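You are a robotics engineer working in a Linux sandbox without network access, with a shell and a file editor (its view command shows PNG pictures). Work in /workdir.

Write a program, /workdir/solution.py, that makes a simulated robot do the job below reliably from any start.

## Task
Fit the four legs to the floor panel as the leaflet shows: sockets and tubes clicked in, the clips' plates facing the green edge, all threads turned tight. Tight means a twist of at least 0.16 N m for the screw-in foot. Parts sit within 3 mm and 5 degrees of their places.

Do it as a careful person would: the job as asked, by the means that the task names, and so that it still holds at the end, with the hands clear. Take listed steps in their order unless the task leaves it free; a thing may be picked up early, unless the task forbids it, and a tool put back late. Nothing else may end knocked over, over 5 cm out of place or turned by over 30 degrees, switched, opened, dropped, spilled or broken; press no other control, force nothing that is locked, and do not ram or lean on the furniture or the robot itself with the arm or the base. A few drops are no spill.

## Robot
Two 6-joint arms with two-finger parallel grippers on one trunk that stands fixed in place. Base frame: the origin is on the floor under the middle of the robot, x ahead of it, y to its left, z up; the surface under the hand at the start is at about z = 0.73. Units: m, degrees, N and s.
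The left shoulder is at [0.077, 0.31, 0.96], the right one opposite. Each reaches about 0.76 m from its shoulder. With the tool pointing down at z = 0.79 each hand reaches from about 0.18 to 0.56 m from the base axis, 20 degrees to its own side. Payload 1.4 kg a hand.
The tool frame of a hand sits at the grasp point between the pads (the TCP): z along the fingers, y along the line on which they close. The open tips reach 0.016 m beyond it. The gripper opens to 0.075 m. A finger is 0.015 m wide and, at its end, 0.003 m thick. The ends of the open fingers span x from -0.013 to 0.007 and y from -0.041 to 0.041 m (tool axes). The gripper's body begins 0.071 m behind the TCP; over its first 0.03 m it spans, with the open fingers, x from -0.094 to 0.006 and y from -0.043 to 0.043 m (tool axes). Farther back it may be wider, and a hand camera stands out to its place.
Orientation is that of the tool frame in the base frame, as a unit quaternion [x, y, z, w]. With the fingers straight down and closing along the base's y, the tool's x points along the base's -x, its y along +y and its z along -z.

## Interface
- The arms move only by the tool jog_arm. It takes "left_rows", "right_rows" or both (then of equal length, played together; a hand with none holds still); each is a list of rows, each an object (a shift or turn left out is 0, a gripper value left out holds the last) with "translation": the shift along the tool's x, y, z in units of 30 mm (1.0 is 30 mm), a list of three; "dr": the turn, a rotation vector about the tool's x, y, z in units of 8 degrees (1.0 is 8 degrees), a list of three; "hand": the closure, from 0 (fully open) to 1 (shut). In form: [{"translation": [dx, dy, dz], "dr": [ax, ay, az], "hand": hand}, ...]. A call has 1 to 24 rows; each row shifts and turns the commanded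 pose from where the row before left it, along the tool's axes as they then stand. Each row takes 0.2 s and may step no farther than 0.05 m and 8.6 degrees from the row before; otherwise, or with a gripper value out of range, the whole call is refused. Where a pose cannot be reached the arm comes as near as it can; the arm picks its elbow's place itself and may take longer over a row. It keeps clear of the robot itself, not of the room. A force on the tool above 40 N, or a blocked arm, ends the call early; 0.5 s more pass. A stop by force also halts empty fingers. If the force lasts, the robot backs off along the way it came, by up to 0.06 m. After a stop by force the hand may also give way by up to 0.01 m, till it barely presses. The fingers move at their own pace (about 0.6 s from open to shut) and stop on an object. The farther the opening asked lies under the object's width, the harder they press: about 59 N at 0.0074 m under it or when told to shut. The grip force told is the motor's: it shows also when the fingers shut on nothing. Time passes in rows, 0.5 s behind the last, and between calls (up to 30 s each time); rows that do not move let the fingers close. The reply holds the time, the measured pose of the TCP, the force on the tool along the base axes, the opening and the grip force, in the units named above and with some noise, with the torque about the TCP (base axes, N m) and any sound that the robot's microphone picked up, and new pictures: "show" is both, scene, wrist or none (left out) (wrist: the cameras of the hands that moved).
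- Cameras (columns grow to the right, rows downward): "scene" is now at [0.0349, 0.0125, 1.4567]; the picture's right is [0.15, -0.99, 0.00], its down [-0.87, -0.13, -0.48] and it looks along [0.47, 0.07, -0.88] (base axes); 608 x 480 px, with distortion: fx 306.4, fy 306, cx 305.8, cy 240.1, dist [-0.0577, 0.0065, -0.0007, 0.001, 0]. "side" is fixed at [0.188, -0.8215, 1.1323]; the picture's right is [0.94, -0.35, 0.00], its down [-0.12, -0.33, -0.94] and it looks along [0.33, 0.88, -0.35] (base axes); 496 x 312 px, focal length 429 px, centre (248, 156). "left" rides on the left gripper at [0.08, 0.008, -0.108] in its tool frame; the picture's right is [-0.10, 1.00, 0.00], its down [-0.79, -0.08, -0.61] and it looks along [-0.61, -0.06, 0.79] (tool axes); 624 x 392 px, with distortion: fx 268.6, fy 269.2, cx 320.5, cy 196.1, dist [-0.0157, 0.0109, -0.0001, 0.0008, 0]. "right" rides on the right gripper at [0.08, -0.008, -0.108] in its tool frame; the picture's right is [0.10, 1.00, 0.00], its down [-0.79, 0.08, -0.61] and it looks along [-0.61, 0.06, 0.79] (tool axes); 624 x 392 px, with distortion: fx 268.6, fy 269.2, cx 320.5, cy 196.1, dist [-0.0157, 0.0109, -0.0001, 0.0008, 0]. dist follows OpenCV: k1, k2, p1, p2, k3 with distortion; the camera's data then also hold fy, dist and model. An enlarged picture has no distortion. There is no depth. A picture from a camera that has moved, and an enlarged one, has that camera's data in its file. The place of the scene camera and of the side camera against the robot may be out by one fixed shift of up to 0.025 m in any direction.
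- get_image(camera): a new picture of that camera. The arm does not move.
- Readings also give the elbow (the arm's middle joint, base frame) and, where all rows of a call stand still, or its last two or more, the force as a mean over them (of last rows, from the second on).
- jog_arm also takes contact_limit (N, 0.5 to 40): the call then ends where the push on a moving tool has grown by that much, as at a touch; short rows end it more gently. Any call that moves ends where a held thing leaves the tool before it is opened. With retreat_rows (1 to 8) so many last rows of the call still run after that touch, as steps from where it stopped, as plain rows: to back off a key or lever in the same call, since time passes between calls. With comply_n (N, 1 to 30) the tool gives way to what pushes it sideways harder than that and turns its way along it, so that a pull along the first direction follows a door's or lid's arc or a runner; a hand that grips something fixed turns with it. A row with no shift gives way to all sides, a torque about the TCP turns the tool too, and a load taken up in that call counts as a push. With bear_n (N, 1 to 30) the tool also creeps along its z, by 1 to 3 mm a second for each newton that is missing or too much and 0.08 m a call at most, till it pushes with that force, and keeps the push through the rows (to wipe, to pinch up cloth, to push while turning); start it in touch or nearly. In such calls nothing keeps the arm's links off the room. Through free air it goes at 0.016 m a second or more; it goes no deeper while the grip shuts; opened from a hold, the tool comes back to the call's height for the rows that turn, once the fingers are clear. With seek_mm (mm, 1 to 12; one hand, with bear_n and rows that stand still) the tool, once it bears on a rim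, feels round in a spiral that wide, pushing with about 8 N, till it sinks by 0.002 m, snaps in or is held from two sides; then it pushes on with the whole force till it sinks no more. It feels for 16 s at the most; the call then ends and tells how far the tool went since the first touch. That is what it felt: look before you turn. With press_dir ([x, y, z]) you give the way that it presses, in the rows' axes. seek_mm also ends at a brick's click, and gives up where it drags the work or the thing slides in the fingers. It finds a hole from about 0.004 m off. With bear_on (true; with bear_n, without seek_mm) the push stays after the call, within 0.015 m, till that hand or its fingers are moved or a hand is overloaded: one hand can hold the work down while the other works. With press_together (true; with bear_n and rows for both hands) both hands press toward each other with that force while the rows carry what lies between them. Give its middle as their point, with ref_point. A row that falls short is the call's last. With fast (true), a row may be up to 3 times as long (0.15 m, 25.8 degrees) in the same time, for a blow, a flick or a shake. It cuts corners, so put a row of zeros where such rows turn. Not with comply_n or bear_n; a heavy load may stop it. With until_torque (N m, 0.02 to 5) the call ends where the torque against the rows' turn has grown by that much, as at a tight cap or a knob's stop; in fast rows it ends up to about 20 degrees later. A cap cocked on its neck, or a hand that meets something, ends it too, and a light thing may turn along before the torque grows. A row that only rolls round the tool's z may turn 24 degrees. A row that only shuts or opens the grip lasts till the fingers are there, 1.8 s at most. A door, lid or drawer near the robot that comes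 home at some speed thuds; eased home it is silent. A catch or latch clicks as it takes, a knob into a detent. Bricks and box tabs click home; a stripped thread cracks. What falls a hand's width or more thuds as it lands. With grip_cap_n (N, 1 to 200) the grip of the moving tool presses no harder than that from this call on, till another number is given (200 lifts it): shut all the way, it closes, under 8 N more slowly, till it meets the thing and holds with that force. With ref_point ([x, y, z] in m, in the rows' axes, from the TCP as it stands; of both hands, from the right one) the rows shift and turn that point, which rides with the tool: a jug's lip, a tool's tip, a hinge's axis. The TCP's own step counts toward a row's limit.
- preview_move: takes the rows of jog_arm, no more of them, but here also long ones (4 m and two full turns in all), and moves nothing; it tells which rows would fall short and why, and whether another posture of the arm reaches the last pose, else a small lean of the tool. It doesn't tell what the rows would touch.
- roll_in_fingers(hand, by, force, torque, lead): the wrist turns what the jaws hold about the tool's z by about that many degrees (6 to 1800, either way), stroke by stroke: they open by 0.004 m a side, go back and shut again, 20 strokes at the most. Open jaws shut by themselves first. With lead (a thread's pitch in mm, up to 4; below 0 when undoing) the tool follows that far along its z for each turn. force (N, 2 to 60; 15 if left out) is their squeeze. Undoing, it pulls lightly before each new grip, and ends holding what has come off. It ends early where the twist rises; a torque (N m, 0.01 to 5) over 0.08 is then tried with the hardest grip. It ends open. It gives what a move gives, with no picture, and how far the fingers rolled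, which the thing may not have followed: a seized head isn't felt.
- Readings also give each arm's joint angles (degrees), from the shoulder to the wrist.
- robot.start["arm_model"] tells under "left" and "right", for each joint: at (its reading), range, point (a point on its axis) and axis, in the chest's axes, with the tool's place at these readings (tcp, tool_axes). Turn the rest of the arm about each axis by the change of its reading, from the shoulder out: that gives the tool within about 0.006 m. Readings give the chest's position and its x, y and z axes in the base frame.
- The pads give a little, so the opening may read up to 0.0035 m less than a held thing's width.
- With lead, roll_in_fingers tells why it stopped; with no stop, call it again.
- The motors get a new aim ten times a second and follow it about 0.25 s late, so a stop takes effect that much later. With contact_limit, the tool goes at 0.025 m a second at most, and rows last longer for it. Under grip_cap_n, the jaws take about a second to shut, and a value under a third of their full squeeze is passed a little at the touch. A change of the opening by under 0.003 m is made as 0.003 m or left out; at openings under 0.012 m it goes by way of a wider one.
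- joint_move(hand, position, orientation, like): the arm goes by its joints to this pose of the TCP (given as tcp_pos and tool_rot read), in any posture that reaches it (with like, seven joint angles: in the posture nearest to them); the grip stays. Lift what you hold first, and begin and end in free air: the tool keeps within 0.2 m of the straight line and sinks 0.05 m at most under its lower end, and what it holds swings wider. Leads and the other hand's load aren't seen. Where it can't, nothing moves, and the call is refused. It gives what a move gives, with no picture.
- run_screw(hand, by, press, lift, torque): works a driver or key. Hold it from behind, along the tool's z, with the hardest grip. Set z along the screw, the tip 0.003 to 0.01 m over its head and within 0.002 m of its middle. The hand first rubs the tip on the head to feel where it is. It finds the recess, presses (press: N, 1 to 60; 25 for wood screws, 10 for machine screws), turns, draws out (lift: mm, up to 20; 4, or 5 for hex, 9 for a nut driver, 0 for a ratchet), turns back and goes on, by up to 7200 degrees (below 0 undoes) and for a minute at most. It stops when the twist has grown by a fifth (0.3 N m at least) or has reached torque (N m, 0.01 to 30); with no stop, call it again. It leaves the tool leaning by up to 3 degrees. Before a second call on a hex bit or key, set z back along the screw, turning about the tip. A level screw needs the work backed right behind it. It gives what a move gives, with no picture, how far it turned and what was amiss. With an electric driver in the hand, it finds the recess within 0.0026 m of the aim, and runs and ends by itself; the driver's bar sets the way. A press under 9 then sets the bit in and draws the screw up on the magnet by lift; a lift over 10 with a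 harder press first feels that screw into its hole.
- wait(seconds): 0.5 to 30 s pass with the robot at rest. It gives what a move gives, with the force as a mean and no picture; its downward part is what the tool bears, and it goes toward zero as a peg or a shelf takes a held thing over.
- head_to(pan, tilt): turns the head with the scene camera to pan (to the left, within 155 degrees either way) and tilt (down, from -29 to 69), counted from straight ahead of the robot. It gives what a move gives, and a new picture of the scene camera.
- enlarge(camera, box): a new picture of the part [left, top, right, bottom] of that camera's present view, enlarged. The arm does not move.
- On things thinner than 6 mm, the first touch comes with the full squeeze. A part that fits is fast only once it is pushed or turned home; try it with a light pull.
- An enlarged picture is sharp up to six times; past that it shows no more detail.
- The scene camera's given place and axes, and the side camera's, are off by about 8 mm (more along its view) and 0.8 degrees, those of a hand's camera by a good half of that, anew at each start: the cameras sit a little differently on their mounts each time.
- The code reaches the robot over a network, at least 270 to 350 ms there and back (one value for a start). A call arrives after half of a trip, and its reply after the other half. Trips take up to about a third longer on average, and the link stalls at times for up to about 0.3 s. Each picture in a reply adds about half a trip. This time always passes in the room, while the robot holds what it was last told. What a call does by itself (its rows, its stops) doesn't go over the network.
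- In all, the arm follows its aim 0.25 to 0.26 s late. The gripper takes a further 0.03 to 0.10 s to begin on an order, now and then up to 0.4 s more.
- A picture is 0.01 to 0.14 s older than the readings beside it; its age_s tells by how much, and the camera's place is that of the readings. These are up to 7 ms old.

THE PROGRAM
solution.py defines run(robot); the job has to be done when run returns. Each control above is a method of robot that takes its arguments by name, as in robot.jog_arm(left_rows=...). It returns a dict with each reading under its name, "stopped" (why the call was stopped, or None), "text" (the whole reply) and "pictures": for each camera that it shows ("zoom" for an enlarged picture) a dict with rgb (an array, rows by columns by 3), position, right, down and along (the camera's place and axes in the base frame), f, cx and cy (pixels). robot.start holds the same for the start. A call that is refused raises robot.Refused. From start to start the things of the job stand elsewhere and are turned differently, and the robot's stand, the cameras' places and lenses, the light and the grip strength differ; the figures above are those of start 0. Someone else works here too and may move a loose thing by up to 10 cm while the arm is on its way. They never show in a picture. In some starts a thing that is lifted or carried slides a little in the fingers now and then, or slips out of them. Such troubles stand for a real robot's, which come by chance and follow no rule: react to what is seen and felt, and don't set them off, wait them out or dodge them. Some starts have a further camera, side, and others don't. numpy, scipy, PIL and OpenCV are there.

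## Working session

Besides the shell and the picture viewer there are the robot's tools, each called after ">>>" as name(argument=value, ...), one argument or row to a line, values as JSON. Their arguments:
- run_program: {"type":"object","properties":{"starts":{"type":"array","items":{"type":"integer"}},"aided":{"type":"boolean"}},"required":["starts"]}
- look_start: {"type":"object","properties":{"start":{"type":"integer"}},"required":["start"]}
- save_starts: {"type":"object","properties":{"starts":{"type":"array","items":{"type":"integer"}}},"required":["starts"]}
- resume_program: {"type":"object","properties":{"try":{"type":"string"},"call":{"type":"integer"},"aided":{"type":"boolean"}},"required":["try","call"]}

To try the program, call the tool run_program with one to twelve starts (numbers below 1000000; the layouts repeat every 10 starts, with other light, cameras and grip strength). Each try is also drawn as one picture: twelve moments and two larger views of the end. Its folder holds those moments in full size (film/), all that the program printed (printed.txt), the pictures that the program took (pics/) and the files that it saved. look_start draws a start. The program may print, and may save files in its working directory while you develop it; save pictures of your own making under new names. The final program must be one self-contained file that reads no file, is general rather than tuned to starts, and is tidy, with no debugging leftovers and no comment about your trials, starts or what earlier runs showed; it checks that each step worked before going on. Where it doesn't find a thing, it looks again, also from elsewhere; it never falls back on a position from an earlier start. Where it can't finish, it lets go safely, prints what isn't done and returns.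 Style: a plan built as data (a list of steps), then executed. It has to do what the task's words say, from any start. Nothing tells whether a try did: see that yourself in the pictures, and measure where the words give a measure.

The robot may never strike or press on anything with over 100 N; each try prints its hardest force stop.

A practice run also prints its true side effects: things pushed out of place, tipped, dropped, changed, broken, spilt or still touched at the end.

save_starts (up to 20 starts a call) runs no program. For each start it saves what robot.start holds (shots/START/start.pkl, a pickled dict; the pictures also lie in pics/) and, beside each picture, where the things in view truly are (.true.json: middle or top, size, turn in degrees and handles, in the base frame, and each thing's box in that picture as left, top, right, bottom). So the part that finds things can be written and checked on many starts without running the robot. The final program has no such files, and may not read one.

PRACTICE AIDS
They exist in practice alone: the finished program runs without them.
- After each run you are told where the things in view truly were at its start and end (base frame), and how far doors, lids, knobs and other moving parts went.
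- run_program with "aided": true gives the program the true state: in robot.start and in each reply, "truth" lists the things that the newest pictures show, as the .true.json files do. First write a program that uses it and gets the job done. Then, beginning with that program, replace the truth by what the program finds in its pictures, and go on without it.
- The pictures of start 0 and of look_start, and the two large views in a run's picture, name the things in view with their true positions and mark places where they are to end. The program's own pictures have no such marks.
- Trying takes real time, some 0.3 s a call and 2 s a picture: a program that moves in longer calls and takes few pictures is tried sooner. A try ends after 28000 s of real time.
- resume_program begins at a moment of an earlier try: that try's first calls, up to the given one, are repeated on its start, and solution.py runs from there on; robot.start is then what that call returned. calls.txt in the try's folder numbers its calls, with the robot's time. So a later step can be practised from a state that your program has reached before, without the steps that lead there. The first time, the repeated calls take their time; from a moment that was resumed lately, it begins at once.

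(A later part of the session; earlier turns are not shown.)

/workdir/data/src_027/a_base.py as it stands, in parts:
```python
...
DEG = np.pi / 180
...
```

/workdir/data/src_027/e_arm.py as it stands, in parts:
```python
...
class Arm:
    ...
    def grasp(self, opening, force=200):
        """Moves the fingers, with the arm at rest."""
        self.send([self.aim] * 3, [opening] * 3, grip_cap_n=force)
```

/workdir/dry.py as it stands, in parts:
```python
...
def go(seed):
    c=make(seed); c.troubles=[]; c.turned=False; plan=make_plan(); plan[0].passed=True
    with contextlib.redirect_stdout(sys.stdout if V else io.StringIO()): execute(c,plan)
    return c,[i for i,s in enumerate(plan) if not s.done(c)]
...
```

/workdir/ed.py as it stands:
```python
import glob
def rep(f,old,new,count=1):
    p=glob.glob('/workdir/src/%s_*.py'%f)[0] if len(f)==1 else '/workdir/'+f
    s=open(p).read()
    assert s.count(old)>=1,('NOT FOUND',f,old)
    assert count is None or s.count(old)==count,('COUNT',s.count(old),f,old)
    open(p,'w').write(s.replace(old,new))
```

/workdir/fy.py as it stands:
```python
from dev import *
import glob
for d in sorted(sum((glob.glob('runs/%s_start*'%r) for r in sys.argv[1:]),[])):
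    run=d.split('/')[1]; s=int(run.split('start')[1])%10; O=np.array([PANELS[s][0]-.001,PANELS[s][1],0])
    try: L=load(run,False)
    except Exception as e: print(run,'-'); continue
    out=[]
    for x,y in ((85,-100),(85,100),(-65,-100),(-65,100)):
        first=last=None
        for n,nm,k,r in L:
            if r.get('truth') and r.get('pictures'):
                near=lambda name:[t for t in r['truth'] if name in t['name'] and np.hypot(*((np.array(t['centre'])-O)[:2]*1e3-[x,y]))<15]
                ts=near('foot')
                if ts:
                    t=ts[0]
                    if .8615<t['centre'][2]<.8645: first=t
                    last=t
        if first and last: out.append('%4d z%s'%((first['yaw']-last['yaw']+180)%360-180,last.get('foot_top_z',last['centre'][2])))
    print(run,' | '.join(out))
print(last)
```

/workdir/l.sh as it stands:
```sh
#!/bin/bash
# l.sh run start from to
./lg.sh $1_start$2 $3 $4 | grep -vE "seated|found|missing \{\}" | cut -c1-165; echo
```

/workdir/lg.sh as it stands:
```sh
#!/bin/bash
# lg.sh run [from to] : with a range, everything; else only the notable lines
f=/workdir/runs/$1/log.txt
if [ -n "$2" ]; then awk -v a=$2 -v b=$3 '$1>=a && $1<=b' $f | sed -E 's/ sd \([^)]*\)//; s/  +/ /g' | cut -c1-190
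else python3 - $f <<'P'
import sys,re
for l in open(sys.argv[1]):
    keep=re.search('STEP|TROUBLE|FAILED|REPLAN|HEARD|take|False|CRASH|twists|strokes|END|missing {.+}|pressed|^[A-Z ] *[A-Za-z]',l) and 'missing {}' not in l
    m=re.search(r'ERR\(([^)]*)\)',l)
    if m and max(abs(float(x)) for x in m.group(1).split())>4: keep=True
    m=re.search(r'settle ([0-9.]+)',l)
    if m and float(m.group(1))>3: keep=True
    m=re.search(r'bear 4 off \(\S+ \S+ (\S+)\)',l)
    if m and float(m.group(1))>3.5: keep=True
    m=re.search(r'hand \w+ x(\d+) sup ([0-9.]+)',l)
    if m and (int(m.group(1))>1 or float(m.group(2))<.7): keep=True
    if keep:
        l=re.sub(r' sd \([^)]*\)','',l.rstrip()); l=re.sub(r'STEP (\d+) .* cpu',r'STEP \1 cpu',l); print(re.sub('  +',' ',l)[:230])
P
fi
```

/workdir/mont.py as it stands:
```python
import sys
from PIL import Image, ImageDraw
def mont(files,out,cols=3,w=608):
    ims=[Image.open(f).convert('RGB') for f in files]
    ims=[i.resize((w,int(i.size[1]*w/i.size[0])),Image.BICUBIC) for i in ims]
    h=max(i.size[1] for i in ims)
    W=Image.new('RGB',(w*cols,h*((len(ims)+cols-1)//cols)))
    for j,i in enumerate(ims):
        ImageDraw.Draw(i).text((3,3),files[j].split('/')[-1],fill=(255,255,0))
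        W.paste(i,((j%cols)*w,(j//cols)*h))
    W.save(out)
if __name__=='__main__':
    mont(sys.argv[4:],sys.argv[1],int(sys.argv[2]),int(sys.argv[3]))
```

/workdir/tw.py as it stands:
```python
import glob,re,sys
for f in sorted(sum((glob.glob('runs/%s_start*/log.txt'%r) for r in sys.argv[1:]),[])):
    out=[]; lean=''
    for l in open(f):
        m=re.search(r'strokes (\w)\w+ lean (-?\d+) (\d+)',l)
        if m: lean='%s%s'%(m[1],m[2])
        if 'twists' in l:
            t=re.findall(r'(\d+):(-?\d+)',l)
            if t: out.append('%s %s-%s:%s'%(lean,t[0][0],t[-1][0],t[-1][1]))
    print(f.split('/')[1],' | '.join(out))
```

>>> run_program(
  starts=[70,71,72,73,74,76,78,79],
  aided=true,
)

```text
start 70: the program ran to its end; ended at 1796 s after 871 calls; force stops 0; side effects: none; picture: runs/027_start70/film.png
truly, at the start (base frame, m): plinth clip middle [0.548, 0.524, 0.748], turned -30.0 degrees; plinth clip middle [0.54, 0.411, 0.748], turned 80.0 degrees; leg socket middle [0.313, 0.47, 0.758], turned 45.0 degrees; leg tube middle [0.311, -0.254, 0.755], turned 58.0 degrees; screw-in foot middle [0.607, -0.288, 0.758], turned 6.0 degrees; leg socket middle [0.443, 0.547, 0.757], turned 16.0 degrees; leg tube middle [0.47, -0.361, 0.753], turned -78.0 degrees; screw-in foot middle [0.481, -0.151, 0.76], turned 19.0 degrees; leg socket middle [0.552, 0.335, 0.757], turned 29.0 degrees; leg tube middle [0.474, -0.223, 0.786], turned 79.0 degrees; screw-in foot middle [0.615, -0.158, 0.758], turned -42.0 degrees; leg socket middle [0.424, 0.312, 0.758], turned -166.0 degrees; leg tube middle [0.311, -0.006, 0.755], turned 15.0 degrees; screw-in foot middle [0.292, -0.107, 0.758], turned -24.0 degrees; cross screwdriver middle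 [0.73, -0.201, 0.831], turned -90.0 degrees; electric cross screwdriver middle [0.729, -0.118, 0.889], turned -90.0 degrees
truly, at the end (base frame, m): plinth clip middle [0.404, 0.012, 0.792], turned -90.0 degrees; plinth clip middle [0.401, 0.211, 0.792], turned -89.0 degrees; leg socket middle [0.408, 0.211, 0.765], turned -43.0 degrees; leg tube middle [0.41, 0.011, 0.809], turned 147.0 degrees; screw-in foot middle [0.41, 0.011, 0.854], turned 47.0 degrees; leg socket middle [0.558, 0.212, 0.765], turned -28.0 degrees; leg tube middle [0.408, 0.211, 0.809], turned -79.0 degrees; screw-in foot middle [0.558, 0.212, 0.854], turned 157.0 degrees; leg socket middle [0.41, 0.011, 0.765], turned -15.0 degrees; leg tube middle [0.56, 0.012, 0.809], turned 119.0 degrees; screw-in foot middle [0.408, 0.211, 0.854], turned -2.0 degrees; leg socket middle [0.56, 0.012, 0.765], turned 160.0 degrees; leg tube middle [0.558, 0.212, 0.809], turned -109.0 degrees; screw-in foot middle [0.56, 0.012, 0.854], turned 16.0 degrees
truly, parts that move: way bar (green end pushed in: it drives in; red: o slides from -5 (shut) to 5 (open) mm: 5 at the start, 5 to 5 on the way, 5 at the end; electric cross screwdriver shaft turns from 0 (shut) to 360 (open) degrees: -0 at the start, -0 to -0 on the way, -0 at the end
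All four legs are fitted.
calls 871 time 1791 cpu 51

start 71: the program ran to its end; ended at 1829 s after 896 calls; force stops 0; side effects: none; picture: runs/027_start71/film.png
truly, at the start (base frame, m): plinth clip middle [0.593, 0.348, 0.748], turned -61.0 degrees; plinth clip middle [0.528, 0.166, 0.748], turned 126.0 degrees; leg socket middle [0.509, 0.372, 0.757], turned 93.0 degrees; leg tube middle [0.39, -0.434, 0.755], turned 163.0 degrees; screw-in foot middle [0.321, -0.413, 0.758], turned 86.0 degrees; leg socket middle [0.361, 0.158, 0.758], turned -83.0 degrees; leg tube middle [0.485, -0.256, 0.755], turned 168.0 degrees; screw-in foot middle [0.432, -0.334, 0.758], turned -159.0 degrees; leg socket middle [0.298, 0.312, 0.757], turned 123.0 degrees; leg tube middle [0.581, -0.481, 0.755], turned 85.0 degrees; screw-in foot middle [0.463, -0.473, 0.759], turned -44.0 degrees; leg socket middle [0.344, 0.393, 0.757], turned -177.0 degrees; leg tube middle [0.643, -0.368, 0.755], turned 43.0 degrees; screw-in foot middle [0.633, -0.277, 0.758], turned 147.0 degrees; leg kit board middle [0.475, -0.04, 0.747], turned -90.0 degrees; unit floor panel middle [0.476, -0.04, 0.748], turned -90.0 degrees
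truly, at the end (base frame, m): plinth clip middle [0.403, -0.14, 0.792], turned -89.0 degrees; plinth clip middle [0.403, 0.06, 0.792], turned -90.0 degrees; leg socket middle [0.561, 0.06, 0.765], turned 62.0 degrees; leg tube middle [0.561, -0.14, 0.809], turned -109.0 degrees; screw-in foot middle [0.411, -0.14, 0.854], turned 135.0 degrees; leg socket middle [0.561, -0.14, 0.765], turned -48.0 degrees; leg tube middle [0.561, 0.06, 0.809], turned -174.0 degrees; screw-in foot middle [0.411, 0.06, 0.854], turned -110.0 degrees; leg socket middle [0.411, 0.06, 0.765], turned 84.0 degrees; leg tube middle [0.411, -0.14, 0.809], turned -61.0 degrees; screw-in foot middle [0.561, -0.14, 0.854], turned 44.0 degrees; leg socket middle [0.411, -0.14, 0.765], turned 98.0 degrees; leg tube middle [0.411, 0.06, 0.809], turned -170.0 degrees; screw-in foot middle [0.561, 0.06, 0.854], turned 177.0 degrees
truly, parts that move: way bar (green end pushed in: it drives in; red: o slides from -5 (shut) to 5 (open) mm: 5 at the start, 5 to 5 on the way, 5 at the end; electric cross screwdriver shaft turns from 0 (shut) to 360 (open) degrees: -0 at the start, -0 to -0 on the way, -0 at the end
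While pressing a tube home: the left arm stopped: row 3 (row 3: the arm would meet the robot's body; short by 0.013 m and 3.0 degrees).
While trying to slide a clip onto leg 4, its plate toward the green edge: the left arm stopped: stopped in row 6 (left hand): the held thing left the tool; the commanded pose is now the measured one.
All four legs are fitted.
calls 896 time 1825 cpu 50

start 72: the program ran to its end; ended at 1836 s after 878 calls; force stops 0; side effects: none; picture: runs/027_start72/film.png
truly, at the start (base frame, m): plinth clip middle [0.636, 0.397, 0.748], turned -3.0 degrees; plinth clip middle [0.707, 0.329, 0.748], turned -3.0 degrees; leg socket middle [0.499, 0.461, 0.758], turned 10.0 degrees; leg tube middle [0.359, 0.122, 0.755], turned 16.0 degrees; screw-in foot middle [0.344, -0.122, 0.758], turned -130.0 degrees; leg socket middle [0.426, 0.249, 0.758], turned -1.0 degrees; leg tube middle [0.661, -0.291, 0.755], turned 2.0 degrees; screw-in foot middle [0.494, -0.411, 0.749], turned 35.0 degrees; leg socket middle [0.345, 0.416, 0.757], turned -127.0 degrees; leg tube middle [0.381, -0.301, 0.755], turned 94.0 degrees; screw-in foot middle [0.617, -0.356, 0.762], turned -72.0 degrees; leg socket middle [0.528, 0.252, 0.758], turned 107.0 degrees; leg tube middle [0.397, -0.349, 0.755], turned 88.0 degrees; screw-in foot middle [0.53, -0.172, 0.76], turned 162.0 degrees; leg kit board middle [0.525, 0.06, 0.747], turned -90.0 degrees; unit floor panel middle [0.526, 0.06, 0.748], turned -90.0 degrees
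truly, at the end (base frame, m): plinth clip middle [0.451, -0.04, 0.792], turned -93.0 degrees; plinth clip middle [0.453, 0.16, 0.792], turned -90.0 degrees; leg socket middle [0.458, -0.04, 0.765], turned -66.0 degrees; leg tube middle [0.611, 0.158, 0.809], turned -124.0 degrees; screw-in foot middle [0.611, 0.158, 0.854], turned -90.0 degrees; leg socket middle [0.608, -0.042, 0.765], turned -24.0 degrees; leg tube middle [0.461, 0.16, 0.809], turned 152.0 degrees; screw-in foot middle [0.458, -0.04, 0.854], turned 78.0 degrees; leg socket middle [0.461, 0.16, 0.765], turned -158.0 degrees; leg tube middle [0.608, -0.042, 0.809], turned 138.0 degrees; screw-in foot middle [0.608, -0.042, 0.854], turned -31.0 degrees; leg socket middle [0.611, 0.158, 0.765], turned 157.0 degrees; leg tube middle [0.458, -0.04, 0.809], turned 145.0 degrees; screw-in foot middle [0.461, 0.16, 0.854], turned -152.0 degrees
truly, parts that move: way bar (green end pushed in: it drives in; red: o slides from -5 (shut) to 5 (open) mm: 5 at the start, 5 to 5 on the way, 5 at the end
All four legs are fitted.
calls 878 time 1832 cpu 35

start 73: the program ran to its end; ended at 1847 s after 872 calls; force stops 0; side effects: none; picture: runs/027_start73/film.png
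truly, at the start (base frame, m): plinth clip middle [0.577, 0.494, 0.748], turned 9.0 degrees; plinth clip middle [0.39, 0.533, 0.748], turned 134.0 degrees; leg socket middle [0.334, 0.458, 0.758], turned -2.0 degrees; leg tube middle [0.299, -0.101, 0.755], turned -32.0 degrees; screw-in foot middle [0.621, -0.29, 0.758], turned 72.0 degrees; leg socket middle [0.38, 0.36, 0.76], turned -90.0 degrees; leg tube middle [0.4, -0.336, 0.755], turned 49.0 degrees; screw-in foot middle [0.47, -0.105, 0.758], turned -43.0 degrees; leg socket middle [0.47, 0.45, 0.76], turned -90.0 degrees; leg tube middle [0.295, 0.039, 0.755], turned -54.0 degrees; screw-in foot middle [0.402, -0.274, 0.758], turned -170.0 degrees; leg socket middle [0.462, 0.307, 0.758], turned -69.0 degrees; leg tube middle [0.594, -0.158, 0.755], turned 154.0 degrees; screw-in foot middle [0.322, -0.269, 0.758], turned 93.0 degrees; unit floor panel middle [0.476, 0.11, 0.748], turned -90.0 degrees; leg kit board middle [0.475, 0.11, 0.747], turned -90.0 degrees
truly, at the end (base frame, m): plinth clip middle [0.403, 0.012, 0.792], turned -91.0 degrees; plinth clip middle [0.404, 0.211, 0.792], turned -90.0 degrees; leg socket middle [0.412, 0.211, 0.765], turned -48.0 degrees; leg tube middle [0.412, 0.211, 0.809], turned -2.0 degrees; screw-in foot middle [0.412, 0.211, 0.854], turned 127.0 degrees; leg socket middle [0.41, 0.011, 0.765], turned -145.0 degrees; leg tube middle [0.56, 0.01, 0.809], turned 140.0 degrees; screw-in foot middle [0.56, 0.01, 0.854], turned -58.0 degrees; leg socket middle [0.562, 0.21, 0.765], turned -121.0 degrees; leg tube middle [0.562, 0.21, 0.809], turned -125.0 degrees; screw-in foot middle [0.41, 0.011, 0.854], turned -136.0 degrees; leg socket middle [0.56,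 0.01, 0.765], turned -42.0 degrees; leg tube middle [0.41, 0.011, 0.809], turned -54.0 degrees; screw-in foot middle [0.562, 0.21, 0.854], turned 149.0 degrees
truly, parts that move: way bar (green end pushed in: it drives in; red: o slides from -5 (shut) to 5 (open) mm: 5 at the start, 5 to 5 on the way, 5 at the end; electric cross screwdriver shaft turns from 0 (shut) to 360 (open) degrees: -0 at the start, -0 to -0 on the way, -0 at the end
All four legs are fitted.
calls 872 time 1841 cpu 38

start 74: the program ran to its end; ended at 1823 s after 874 calls; force stops 0; side effects: none; picture: runs/027_start74/film.png
truly, at the start (base frame, m): plinth clip middle [0.579, 0.376, 0.748], turned -3.0 degrees; plinth clip middle [0.609, 0.092, 0.748], turned -115.0 degrees; leg socket middle [0.28, 0.289, 0.758], turned 148.0 degrees; leg tube middle [0.439, -0.163, 0.786], turned -69.0 degrees; screw-in foot middle [0.564, -0.216, 0.758], turned 175.0 degrees; leg socket middle [0.504, 0.279, 0.757], turned -49.0 degrees; leg tube middle [0.439, -0.229, 0.755], turned -177.0 degrees; screw-in foot middle [0.301, -0.326, 0.758], turned -169.0 degrees; leg socket middle [0.386, 0.253, 0.758], turned -159.0 degrees; leg tube middle [0.541, -0.152, 0.755], turned 160.0 degrees; screw-in foot middle [0.244, -0.101, 0.758], turned -155.0 degrees; leg socket middle [0.386, 0.496, 0.757], turned -66.0 degrees; leg tube middle [0.604, -0.025, 0.755], turned -155.0 degrees; screw-in foot middle [0.49, -0.447, 0.749], turned 24.0 degrees; unit floor panel middle [0.426, 0.06, 0.748], turned -90.0 degrees; leg kit board middle [0.425, 0.06, 0.747], turned -90.0 degrees
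truly, at the end (base frame, m): plinth clip middle [0.355, -0.04, 0.792], turned -90.0 degrees; plinth clip middle [0.353, 0.159, 0.792], turned -90.0 degrees; leg socket middle [0.361, 0.16, 0.765], turned 96.0 degrees; leg tube middle [0.512, -0.04, 0.809], turned -64.0 degrees; screw-in foot middle [0.512, -0.04, 0.854], turned -170.0 degrees; leg socket middle [0.362, -0.04, 0.765], turned -88.0 degrees; leg tube middle [0.361, 0.16, 0.809], turned -47.0 degrees; screw-in foot middle [0.362, -0.04, 0.854], turned -119.0 degrees; leg socket middle [0.512, -0.04, 0.765], turned -127.0 degrees; leg tube middle [0.362, -0.04, 0.809], turned -42.0 degrees; screw-in foot middle [0.511, 0.16, 0.854], turned -65.0 degrees; leg socket middle [0.511, 0.16, 0.765], turned -115.0 degrees; leg tube middle [0.511, 0.16, 0.809], turned -154.0 degrees; screw-in foot middle [0.361, 0.16, 0.854], turned 21.0 degrees
truly, parts that move: way bar (green end pushed in: it drives in; red: o slides from -5 (shut) to 5 (open) mm: 5 at the start, 5 to 5 on the way, 5 at the end; electric cross screwdriver shaft turns from 0 (shut) to 360 (open) degrees: -0 at the start, -0 to -0 on the way, -0 at the end
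All four legs are fitted.
calls 874 time 1817 cpu 47

start 76: the program ran to its end; ended at 2018 s after 962 calls; force stops 0; side effects: none; picture: runs/027_start76/film.png
truly, at the start (base frame, m): plinth clip middle [0.546, 0.524, 0.748], turned 63.0 degrees; plinth clip middle [0.661, 0.188, 0.748], turned -61.0 degrees; leg socket middle [0.289, 0.23, 0.757], turned -93.0 degrees; leg tube middle [0.596, -0.166, 0.755], turned -70.0 degrees; screw-in foot middle [0.305, -0.273, 0.758], turned -63.0 degrees; leg socket middle [0.296, 0.339, 0.757], turned 8.0 degrees; leg tube middle [0.381, -0.323, 0.755], turned 107.0 degrees; screw-in foot middle [0.488, -0.223, 0.757], turned -51.0 degrees; leg socket middle [0.379, 0.539, 0.757], turned -111.0 degrees; leg tube middle [0.636, -0.27, 0.755], turned -32.0 degrees; screw-in foot middle [0.576, -0.366, 0.75], turned -173.0 degrees; leg socket middle [0.63, 0.475, 0.757], turned 22.0 degrees; leg tube middle [0.299, -0.103, 0.755], turned 8.0 degrees; screw-in foot middle [0.455, -0.425, 0.749], turned 14.0 degrees; unit floor panel middle [0.476, 0.11, 0.748], turned -90.0 degrees
truly, at the end (base frame, m): plinth clip middle [0.406, 0.212, 0.792], turned -91.0 degrees; plinth clip middle [0.401, 0.014, 0.792], turned -91.0 degrees; leg socket middle [0.408, 0.013, 0.765], turned -99.0 degrees; leg tube middle [0.408, 0.013, 0.809], turned -91.0 degrees; screw-in foot middle [0.558, 0.009, 0.854], turned -24.0 degrees; leg socket middle [0.563, 0.209, 0.765], turned -53.0 degrees; leg tube middle [0.563, 0.209, 0.809], turned -178.0 degrees; screw-in foot middle [0.408, 0.013, 0.854], turned -140.0 degrees; leg socket middle [0.558, 0.009, 0.765], turned -173.0 degrees; leg tube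 middle [0.413, 0.213, 0.809], turned -136.0 degrees; screw-in foot middle [0.563, 0.209, 0.854], turned -46.0 degrees; leg socket middle [0.413, 0.213, 0.765], turned 23.0 degrees; leg tube middle [0.558, 0.009, 0.809], turned 177.0 degrees; screw-in foot middle [0.413, 0.213, 0.854], turned 23.0 degrees
truly, parts that move: way bar (green end pushed in: it drives in; red: o slides from -5 (shut) to 5 (open) mm: 5 at the start, 5 to 5 on the way, 5 at the end; electric cross screwdriver shaft turns from 0 (shut) to 360 (open) degrees: -0 at the start, -0 to -0 on the way, -0 at the end
All four legs are fitted.
calls 962 time 2012 cpu 42

start 78: the program ran to its end; ended at 1782 s after 858 calls; force stops 0; side effects: none; picture: runs/027_start78/film.png
truly, at the start (base frame, m): plinth clip middle [0.564, 0.353, 0.748], turned -70.0 degrees; plinth clip middle [0.625, 0.219, 0.748], turned 156.0 degrees; leg socket middle [0.315, 0.279, 0.757], turned 92.0 degrees; leg tube middle [0.306, 0.017, 0.755], turned -29.0 degrees; screw-in foot middle [0.535, -0.215, 0.762], turned -90.0 degrees; leg socket middle [0.545, 0.435, 0.757], turned 106.0 degrees; leg tube middle [0.302, -0.094, 0.755], turned 150.0 degrees; screw-in foot middle [0.375, -0.384, 0.758], turned 133.0 degrees; leg socket middle [0.649, 0.341, 0.757], turned -57.0 degrees; leg tube middle [0.488, -0.3, 0.755], turned -179.0 degrees; screw-in foot middle [0.481, -0.512, 0.749], turned 103.0 degrees; leg socket middle [0.302, 0.203, 0.757], turned -87.0 degrees; leg tube middle [0.554, -0.429, 0.755], turned -78.0 degrees; screw-in foot middle [0.616, -0.289, 0.758], turned 165.0 degrees; leg kit board middle [0.475, 0.01, 0.747], turned -90.0 degrees; unit floor panel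 middle [0.476, 0.01, 0.748], turned -90.0 degrees
truly, at the end (base frame, m): plinth clip middle [0.403, -0.089, 0.792], turned -90.0 degrees; plinth clip middle [0.406, 0.111, 0.792], turned -90.0 degrees; leg socket middle [0.41, -0.089, 0.765], turned 81.0 degrees; leg tube middle [0.562, 0.11, 0.809], turned -146.0 degrees; screw-in foot middle [0.41, -0.089, 0.854], turned -135.0 degrees; leg socket middle [0.562, 0.11, 0.765], turned 70.0 degrees; leg tube middle [0.56, -0.09, 0.809], turned 137.0 degrees; screw-in foot middle [0.562, 0.11, 0.854], turned -148.0 degrees; leg socket middle [0.412, 0.111, 0.765], turned -122.0 degrees; leg tube middle [0.412, 0.111, 0.809], turned -171.0 degrees; screw-in foot middle [0.412, 0.111, 0.854], turned -96.0 degrees; leg socket middle [0.56, -0.09, 0.765], turned -127.0 degrees; leg tube middle [0.41, -0.089, 0.809], turned -81.0 degrees; screw-in foot middle [0.56, -0.09, 0.854], turned -175.0 degrees
truly, parts that move: way bar (green end pushed in: it drives in; red: o slides from -5 (shut) to 5 (open) mm: 5 at the start, 5 to 5 on the way, 5 at the end; electric cross screwdriver shaft turns from 0 (shut) to 360 (open) degrees: -0 at the start, -0 to -0 on the way, -0 at the end
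All four legs are fitted.
calls 858 time 1777 cpu 45

start 79: the program ran to its end; ended at 1806 s after 884 calls; force stops 0; side effects: none; picture: runs/027_start79/film.png
truly, at the start (base frame, m): plinth clip middle [0.565, 0.453, 0.748], turned -68.0 degrees; plinth clip middle [0.249, 0.315, 0.748], turned 130.0 degrees; leg socket middle [0.269, 0.455, 0.758], turned -153.0 degrees; leg tube middle [0.542, -0.264, 0.755], turned 176.0 degrees; screw-in foot middle [0.277, -0.242, 0.758], turned 6.0 degrees; leg socket middle [0.572, 0.35, 0.757], turned 121.0 degrees; leg tube middle [0.505, -0.367, 0.752], turned -73.0 degrees; screw-in foot middle [0.367, -0.349, 0.758], turned -162.0 degrees; leg socket middle [0.419, 0.513, 0.757], turned -173.0 degrees; leg tube middle [0.554, -0.186, 0.755], turned -138.0 degrees; screw-in foot middle [0.598, -0.107, 0.758], turned -12.0 degrees; leg socket middle [0.473, 0.427, 0.758], turned 17.0 degrees; leg tube middle [0.238, -0.03, 0.755], turned -40.0 degrees; screw-in foot middle [0.422, -0.214, 0.758], turned -5.0 degrees; electric cross screwdriver middle [0.679, -0.118, 0.889], turned -90.0 degrees; cross screwdriver middle [0.68, -0.201, 0.831], turned -90.0 degrees
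truly, at the end (base frame, m): plinth clip middle [0.353, 0.011, 0.792], turned -89.0 degrees; plinth clip middle [0.351, 0.21, 0.792], turned -89.0 degrees; leg socket middle [0.36, 0.01, 0.765], turned 84.0 degrees; leg tube middle [0.51, 0.011, 0.809], turned -71.0 degrees; screw-in foot middle [0.508, 0.211, 0.854], turned 30.0 degrees; leg socket middle [0.358, 0.21, 0.765], turned 103.0 degrees; leg tube middle [0.508, 0.211, 0.809], turned -148.0 degrees; screw-in foot middle [0.51, 0.011, 0.854], turned -116.0 degrees; leg socket middle [0.508, 0.211, 0.765], turned 138.0 degrees; leg tube middle [0.36, 0.01, 0.809], turned -94.0 degrees; screw-in foot middle [0.358, 0.21, 0.854], turned 30.0 degrees; leg socket middle [0.51, 0.011, 0.765], turned -24.0 degrees; leg tube middle [0.358, 0.21, 0.809], turned 118.0 degrees; screw-in foot middle [0.36, 0.01, 0.854], turned -5.0 degrees
truly, parts that move: way bar (green end pushed in: it drives in; red: o slides from -5 (shut) to 5 (open) mm: 5 at the start, 5 to 5 on the way, 5 at the end; electric cross screwdriver shaft turns from 0 (shut) to 360 (open) degrees: -0 at the start, -0 to -0 on the way, -0 at the end
While trying to click in the socket of leg 3: the fingers have not shut on the socket as they should.
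All four legs are fitted.
calls 884 time 1802 cpu 47
```

```bash
cd /workdir; export OMP_NUM_THREADS=1 OPENBLAS_NUM_THREADS=1; python fy.py 027 | head -8 | sed 's/ z\[0.834, 0.873\]//g'; python tw.py 027; for s in 70 71 72 73 74 76 78 79; do echo == $s; ./lg.sh 027_start$s | grep -E "TROUBLE|REPLAN|HEARD|False|CRASH|FAILED" | cut -c1-150 | head -8; done
```

```text
027_start70    0 |   -1 |    0 |    0
027_start71    0 |    0 |    0 |    0
027_start72    0 |   -1 |    0 |    1
027_start73    0 |    0 |    0 |    0
027_start74    0 |    0 |    0 |    0
027_start76    1 |    1 |    2 |   16
027_start78    1 |    0 |    0 |    1
027_start79    0 |   35 |    0 |   15
027_start70 l40 45-1089:60 | l20 59-1088:55 | l5 59-1101:92 | l0 59-1097:65
027_start71 r30 59-1089:63 | l40 49-1098:56 | r0 59-1097:89 | l0 59-1097:83
027_start72 r45 29-1086:69 | l45 50-1092:62 | r10 54-1088:64 | l0 59-1100:80
027_start73 l45 49-1098:67 | l25 59-1094:59 | l5 59-1097:87 | l0 59-1097:81
027_start74 r25 54-1091:69 | l10 59-1098:57 | r0 59-1093:84 | l0 59-1097:71
027_start76 l45 49-1345:60 | l20 55-1091:60 | l5 59-1091:93 | l0 59-1114:56
027_start78 r40 47-1098:56 | l30 50-1097:91 | r5 59-1094:82 | l0 59-1100:78
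027_start79 r35 54-1106:62 | l10 59-1127:65 | r0 59-1100:61 | l0 59-1114:78
== 70
 223 420 pressed tube to 21 clicked False firmest 21
 513 1015 REPLAN
== 71
 209 400 fix r FAILED x3 0.52/23 0.17/16 surprise (-1.7 4.5 -0.9|0.1 -0.3 -0.0) panel (4.5 -0.4) 1.7
 213 405 fix r FAILED x3 0.41/37 0.52/23 surprise (1.6 0.8 -3.5|-0.3 0.8 -0.1) panel (2.1 -0.1) -1.2
 326 620 pressed tube to 25 clicked False firmest 38
 400 766 TROUBLE Trouble('the left arm stopped: stopped in row 6 (left hand): the held thing left the tool; the commanded pose is now the measured one
== 72
 379 744 sight foot False x1 sup 0.81/93 o0.71 c0.92 slide 1.8 moved (1.2 0.0 -1.1|5.8 10.7 -0.1) ERR(0.1 0.2 -1.2) tilt 12.1/12
 379 744 REPLAN
== 73
 150 295 fix r FAILED x3 0.43/5 0.00/0 surprise (-9.6 4.3 0.9|-0.4 1.0 0.0) panel (1.2 -0.4) 0.2
 154 300 fix r FAILED x3 0.43/19 0.00/0 surprise (-11.1 2.3 -0.2|0.4 -0.0 0.6) panel (1.8 -0.1) 0.3
== 74
== 76
 283 560 pressed tube to 20 clicked False firmest 22
== 78
 155 309 fix r FAILED x3 0.29/26 0.18/9 surprise (-3.5 1.3 0.2|-0.4 0.3 0.8) panel (-2.0 0.6) -0.2
 712 1486 sight foot False x32 sup 0.90/130 o0.88 c0.91 slide 2.8 moved (9.5 2.1 -1.2|-3.2 -0.3 5.8) ERR(-0.6 0.9 0.3) tilt 89.8/90
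 712 1486 REPLAN
== 79
 96 191 TROUBLE Trouble('the fingers have not shut on the socket as they should') check_width < take < carry_out < bring < click_in < f < execute
 257 493 fix r FAILED x3 0.33/300 0.03/62 surprise (-17.6 -0.3 -14.9|0.2 -5.1 -1.5) panel (0.8 0.3) 0.5
```

```bash
cd /workdir && ./l.sh 027 79 80 112 | cut -c1-170; ./l.sh 027 79 250 285 | cut -c1-170; ls runs/027_start79/dbg | grep -E "^0(08|09|25|26)"
```

```text
 81 161 STEP 3 click in the socket of leg 3 cpu 16 rss 273
 81 161 move cost 11 to leg
 81 161 take socket (-156.5 345.8 758.0) t26 left h20 lean 0
 85 174 fix l OK x1 0.73/171 0.00/0 surprise (-2.0 2.2 1.9|0.9 -0.2 0.0) panel (0.4 0.0) -0.0
 86 174 sight socket True x1 sup 0.96/142 o0.96 c0.93 slide 1.6 moved (0.0 -0.5 0.1|0.6 -0.2 0.3) ERR(-0.5 0.4 0.1) tilt 26.7/26
 90 181 settle 6.7 in 1 q3 159
 93 186 settle 2.8 in 2 q3 159
 95 189 settle 2.3 in 1 q3 158
 96 191 shut w 0.0534 off (-0.6 3.1 -1.9|-0.6 0.2 0.1)
 96 191 TROUBLE Trouble('the fingers have not shut on the socket as they should') check_width < take < carry_out < bring < click_in < f < execute
 110 204 head 0 58 0.75/585 0.99/142 panel (0.0 -0.0) 0.0
 110 204 STEP 3 click in the socket of leg 3 cpu 21 rss 303
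 110 204 move cost 10 to leg
 110 204 take socket (-158.5 346.8 758.1) t26 left h20 lean 5
 112 217 fix l OK x1 0.90/132 0.00/0 surprise (-0.6 1.4 -0.7|0.3 0.1 0.2) panel (0.0 -0.0) 0.0

 252 483 settle 3.2 in 1 q3 56
 253 485 shut w 0.0308 off (-1.8 2.6 -0.7|-0.6 -0.4 -0.5)
 257 493 hand tube x51 sup 0.84/59 o0.94 c0.66 moved (-2.9 0.4 2.0|-0.1 -0.9 0.4) w 0.0308 ERR(0.9 0.3 2.8) tilt 1.4/1
 257 493 fix r FAILED x3 0.33/300 0.03/62 surprise (-17.6 -0.3 -14.9|0.2 -5.1 -1.5) panel (0.8 0.3) 0.5
 259 498 bear 1 off (-1.8 -0.2 2.3) turn 0.3 F [-2.1, -1.6, 6.7] 
 263 505 move cost 10 to leg
 263 505 take tube (28.3 -388.9 812.5) t0 right h77 lean 5
 264 510 fix r OK x1 0.93/199 0.73/28 surprise (-1.8 1.0 0.9|0.2 -0.3 -0.1) panel (1.0 -0.2) 0.5
 265 510 sight tube True x2 sup 0.93/152 o0.95 c0.85 slide 0.0 moved (-1.7 -0.0 0.5|-0.2 0.7 -0.0) ERR(-0.4 0.0 0.9) tilt 0.7/0
 268 516 settle 2.0 in 2 q3 87
 271 521 shut w 0.0309 off (1.2 0.0 -1.2|0.0 0.3 -0.0)
 274 526 hand tube x2 sup 0.94/105 o0.97 c0.86 moved (0.6 0.4 -1.6|0.8 -0.9 -0.1) w 0.0309 ERR(-0.2 -0.9 -0.6) tilt 0.7/1
 274 526 fix r OK x1 0.79/172 0.79/71 surprise (-0.1 0.0 0.0|0.1 -0.4 0.5) panel (0.5 -0.6) 0.0
 279 534 settle 0.5 in 4 q3 70
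 281 535 hand tube x2 sup 0.93/107 o0.91 c0.90 moved (-0.0 0.0 0.0|-0.0 0.0 0.0) w 0.0309 ERR(-1.0 0.3 0.4) tilt 0.1/0
 281 535 fix r OK x1 0.80/185 0.82/71 surprise (0.5 -0.3 -0.8|-0.0 -0.1 -0.1) panel (0.4 -0.6) -0.1
 285 541 settle 0.3 in 4 q3 71

0086_sight.jpg
0257_fix.jpg
0257_hand.jpg
0265_sight.jpg
```

```bash
cd /workdir && ./l.sh 027 79 243 252 | cut -c1-170; python mont.py v/a.png 2 620 runs/027_start79/dbg/0086_sight.jpg runs/027_start79/dbg/0257_fix.jpg runs/027_start79/dbg/0257_hand.jpg runs/027_start79/dbg/0265_sight.jpg
```

```text
 243 462 STEP 8 click in the tube of leg 3 cpu 27 rss 303
 243 462 move cost 28 to (30.0 -390.0 765.0) t0
 243 462 take tube (129.3 -295.8 755.3) t90 right h34 lean 70
 247 476 fix r OK x1 0.83/115 0.00/5 surprise (-1.6 0.0 1.0|-0.0 -0.5 -0.1) panel (1.5 0.3) 0.6
 248 476 sight tube True x2 sup 0.92/120 o0.91 c0.88 slide 0.0 moved (-0.3 0.2 0.6|0.3 0.2 0.2) ERR(-0.0 -0.6 0.9) tilt 90.2/90
 252 483 settle 3.2 in 1 q3 56
```

View /workdir/v/a.png

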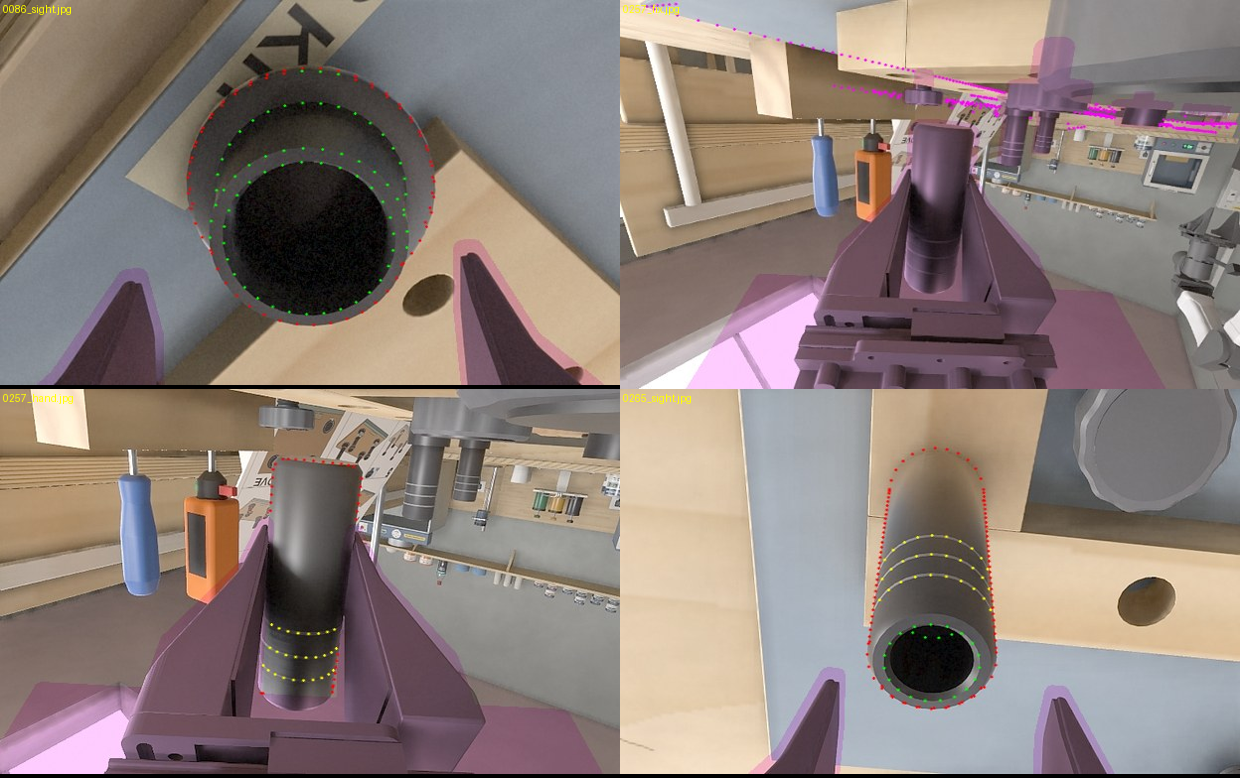

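```bash
cd /workdir && export OMP_NUM_THREADS=1 OPENBLAS_NUM_THREADS=1; cat > dry2.py <<'E'
import sys; args=sys.argv[1:]; sys.argv=['dry.py','0','0']+[a for a in args if a=='-v']
exec(open('dry.py').read().split("if __name__")[0])
import collections
MOST_TRIES=4
for spec in args:
    if spec=='-v': continue
    x,y,*seeds=map(float,spec.split(',')); 
    for seed in map(int,seeds):
        PANELS={k:(x,y) for k in range(10)}
        t=time.time(); c,left=go(seed)
        print(x,y,seed,'FAIL step %d'%left[0] if left else 'ok','takes',c.takes,'%.0fs'%(time.time()-t),dict(collections.Counter(c.troubles)) or '',flush=True)
E
(timeout 560 python dry2.py .526,-.09,1,2,3 .526,.11,4,5,6 .526,.16,7,8,9 .526,-.14,10,11,12 .526,.01,13,14,15 .576,.01,16,17 .576,.11,18,19 > /tmp/d1.txt 2>&1 &) ; timeout 560 python dry2.py .426,-.09,21,22,23 .426,-.14,24,25,26 .426,.16,27,28,29 .476,.16,30,31,32 .476,-.14,33,34,35 .376,.01,36,37 .376,.11,38,39 2>&1 | cut -c1-200; sleep 20; cut -c1-200 /tmp/d1.txt
```

```text
0.426 -0.09 21 ok takes 17 9s 
0.426 -0.09 22 ok takes 21 13s 
0.426 -0.09 23 ok takes 16 4s 
0.426 -0.14 24 ok takes 18 6s 
0.426 -0.14 25 ok takes 19 12s 
0.426 -0.14 26 ok takes 16 7s 
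0.426 0.16 27 ok takes 16 7s 
0.426 0.16 28 ok takes 17 6s 
0.426 0.16 29 ok takes 19 7s 
0.476 0.16 30 ok takes 19 11s 
0.476 0.16 31 ok takes 24 15s 
0.476 0.16 32 ok takes 21 13s 
0.476 -0.14 33 ok takes 15 3s 
0.476 -0.14 34 ok takes 18 7s 
0.476 -0.14 35 ok takes 20 8s 
0.376 0.01 36 ok takes 18 11s 
0.376 0.01 37 ok takes 16 16s 
0.376 0.11 38 ok takes 17 9s 
0.376 0.11 39 ok takes 18 20s 
0.526 -0.09 1 ok takes 17 7s 
0.526 -0.09 2 ok takes 19 12s 
0.526 -0.09 3 ok takes 19 10s 
0.526 0.11 4 ok takes 18 4s 
0.526 0.11 5 ok takes 18 3s 
0.526 0.11 6 ok takes 19 5s 
0.526 0.16 7 FAIL step 9 takes 10 18s {'no tube can be brought to leg 4<bring<click_in<execute': 4}
0.526 0.16 8 ok takes 18 4s 
0.526 0.16 9 ok takes 20 12s 
0.526 -0.14 10 ok takes 16 5s 
0.526 -0.14 11 ok takes 21 12s 
0.526 -0.14 12 ok takes 19 16s 
0.526 0.01 13 ok takes 16 4s 
0.526 0.01 14 ok takes 18 9s 
0.526 0.01 15 ok takes 18 13s 
0.576 0.01 16 FAIL step 13 takes 17 4s {'no hand has room to turn the foot <plan_strokes<screw_in<execute': 4}
0.576 0.01 17 FAIL step 12 takes 21 27s {'no hand has room to turn the foot <plan_strokes<screw_in<execute': 4}
0.576 0.11 18 FAIL step 12 takes 15 19s {'no hand has room to turn the foot <plan_strokes<screw_in<execute': 4}
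0.576 0.11 19 FAIL step 12 takes 18 15s {'no hand has room to turn the foot <plan_strokes<screw_in<execute': 4}
```

```bash
cd /workdir && export OMP_NUM_THREADS=1 OPENBLAS_NUM_THREADS=1; python - <<'E'
from ed import rep
rep('g','''        if grasp.cost == 0 and -11 * DEG < grasp.lean < 51 * DEG:
''','''        if grasp.cost == 0 and -11 * DEG < grasp.lean < 71 * DEG:
''')
rep('g','''            bias = cell.random.uniform(0, dither / 2)
''','''            bias = cell.random.uniform(0, dither / 2) - 5 * (grasp.lean > 51 * DEG)     # the head slips in such a grip
''')
E
timeout 560 python dry2.py .576,.01,16,17 .576,.11,18,19 .576,-.04,20,21 .526,.06,1,2 2>&1 | cut -c1-200; python pl.py 26 | cut -c1-120
```

```text
0.576 0.01 16 ok takes 21 6s 
0.576 0.01 17 ok takes 25 25s 
0.576 0.11 18 ok takes 21 20s 
0.576 0.11 19 ok takes 22 16s 
0.576 -0.04 20 FAIL step 9 takes 17 47s {'no tube can be brought to leg 4<bring<click_in<execute': 4}
0.576 -0.04 21 ok takes 18 4s 
0.526 0.06 1 ok takes 18 8s 
0.526 0.06 2 ok takes 20 16s 
load 0.4 {'socket': 80, 'tube': 258, 'foot': 162, 'clip': 156}
    s 18:R20/35 | 12:L20/30 | 11:L20/20 | 10:L20/0
    t 21:R77/70 | 19:L85/45 | 21:R62/70 | 37:R77/-90@t90>R62/55
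    c 18:L17/46 | 31:L17/46@t0>L17/32
    f 14:R9/45 ~R45:60 | 13:L9/35 ~L40:90 | 11:R9/15 ~R10:120 | 17:L14/20 ~L0:120
2 (True, 16) 4s
    s 12:L20/30 | 11:L20/15 | 10:L20/5 | 13:L20/35
    t ROOM clip [187.  78. 748.]->[-65. 315. 753.] [1s] | 20:R48/60 | 27:R77/-70@t0>L77/25 | 25:R48/-60 | 34:R20/120@t90
    c 13:L17/32 | 25:L17/22@t0>L17/32
    f 14:R9/40 ~L40:80 | 19:R9/70 ~L25:120 | 18:R9/-60 ~L5:120 | 29:R-16/-130@t93>R9/50 ~L0:120
6 (True, 19) 7s
```

```bash
cd /workdir && cat src/*.py > solution.py && python - <<'E'
import re
s=open('solution.py').read()
s=re.sub(r'\n{4,}','\n\n\n',s)
print(len(s.splitlines()),max(map(len,s.splitlines())))
for m in re.finditer(r'\n*# -{20,}\n# (.*)\n',s): print(repr(m.group(0)[:4]),m.group(1)[:70])
print(re.findall(r'(?i).*\b(trial|start \d|run \d|debug|earlier|open\(|pickle|truth)\b.*',s))
print(repr(s[-60:]))
E
python -m py_compile solution.py; grep -n "^def \|^class " solution.py | awk -F: '{print $1}' | while read n; do a=$(sed -n "$((n-1))p" solution.py); b=$(sed -n "$((n-2))p" solution.py); if [[ "$a" != @* && ( -n "$a" || ( -n "$b" && "$b" != \#* ) ) ]]; then echo "spacing at $n"; fi; done; grep -c "" solution.py; sed -n 1,22p solution.py
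```

```text
2505 120
'\n\n# ' Poses (4 x 4 matrices; metres and radians)
'\n\n\n#' Arm kinematics
'\n\n\n#' The kit. Places are in the board's frame: origin on the floor under th
'\n# -' Seeing: fitting the kit's edges to pictures
'\n\n\n#' Finding the loose parts
'\n\n\n#' Keeping clear: the hand and arm as balls, the bench as boxes
'\n\n\n#' One arm: where it truly is, and how to move it
'\n\n\n#' Getting about and looking
'\n\n\n#' Choosing grasps, and resting places where one grasp cannot do it all
'\n\n\n#' Handling the parts
'\n\n\n#' The steps of the leaflet
'\n\n\n#' The plan and its execution
['trial', 'trial', 'trial', 'trial', 'trial', 'trial', 'trial']
'.join(left) + "." if left else "All four legs are fitted.")\n'
2505
"""Fits the four legs of the kit to the floor panel: sockets, tubes, plinth clips and screw-in feet.

The head's camera finds the board and the parts. The hands' cameras tell where the soft arms truly are, where a part
lies and how it sits in the fingers. A planner picks the arm and grasp for each part, and a place to regrip it where
one grasp will not do. Clicks are heard, the twist of a foot is felt, and the finished work is looked over.
The plan and its execution are at the end of the file.
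"""
import contextlib
import copy
import itertools
import re
from dataclasses import dataclass

import cv2
import numpy as np
from scipy import ndimage
from scipy.spatial.transform import Rotation

# --------------------------------------------------------------------------------------
# Poses (4 x 4 matrices; metres and radians)
# --------------------------------------------------------------------------------------
```

```bash
cd /workdir && sed -i 's/\btrial\b/moved/g' src/f_move.py && grep -n "\bmoved\b" src/f_move.py | cut -c1-130; printf '\n\n' >> src/b_shapes.py; cat src/*.py > solution.py; python - <<'E'
import re
s=open('solution.py').read()
print(max(map(len,s.splitlines())), len(re.findall(r'\n{4,}',s)))
E
python -m py_compile solution.py && cp solution.py data/solution_v2.py
```

```text
183:            moved = view.copy()
186:                search_camera(moved, bench.panel, pivot, np.sqrt(doubt[0, 0]), np.sqrt(doubt[3, 3]) / DEG)
187:            panel, covariance, fixed, top = locate_camera(moved, bench.panel, pivot, 4 * doubt + spread(0.002, 0.5),
192:                arm.model.learn(arm.q, moved.camera, pivot, covariance)
302:            moved = self.hide_parts(view.copy())
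303:            panel, _, fixed, top = locate_camera(moved, start, EZ * 0.75, spread(0.004, 0.4), 0.006, (18, 10, 6, 3, 2))
306:                return view.copy(camera=moved.camera)
120 0
```

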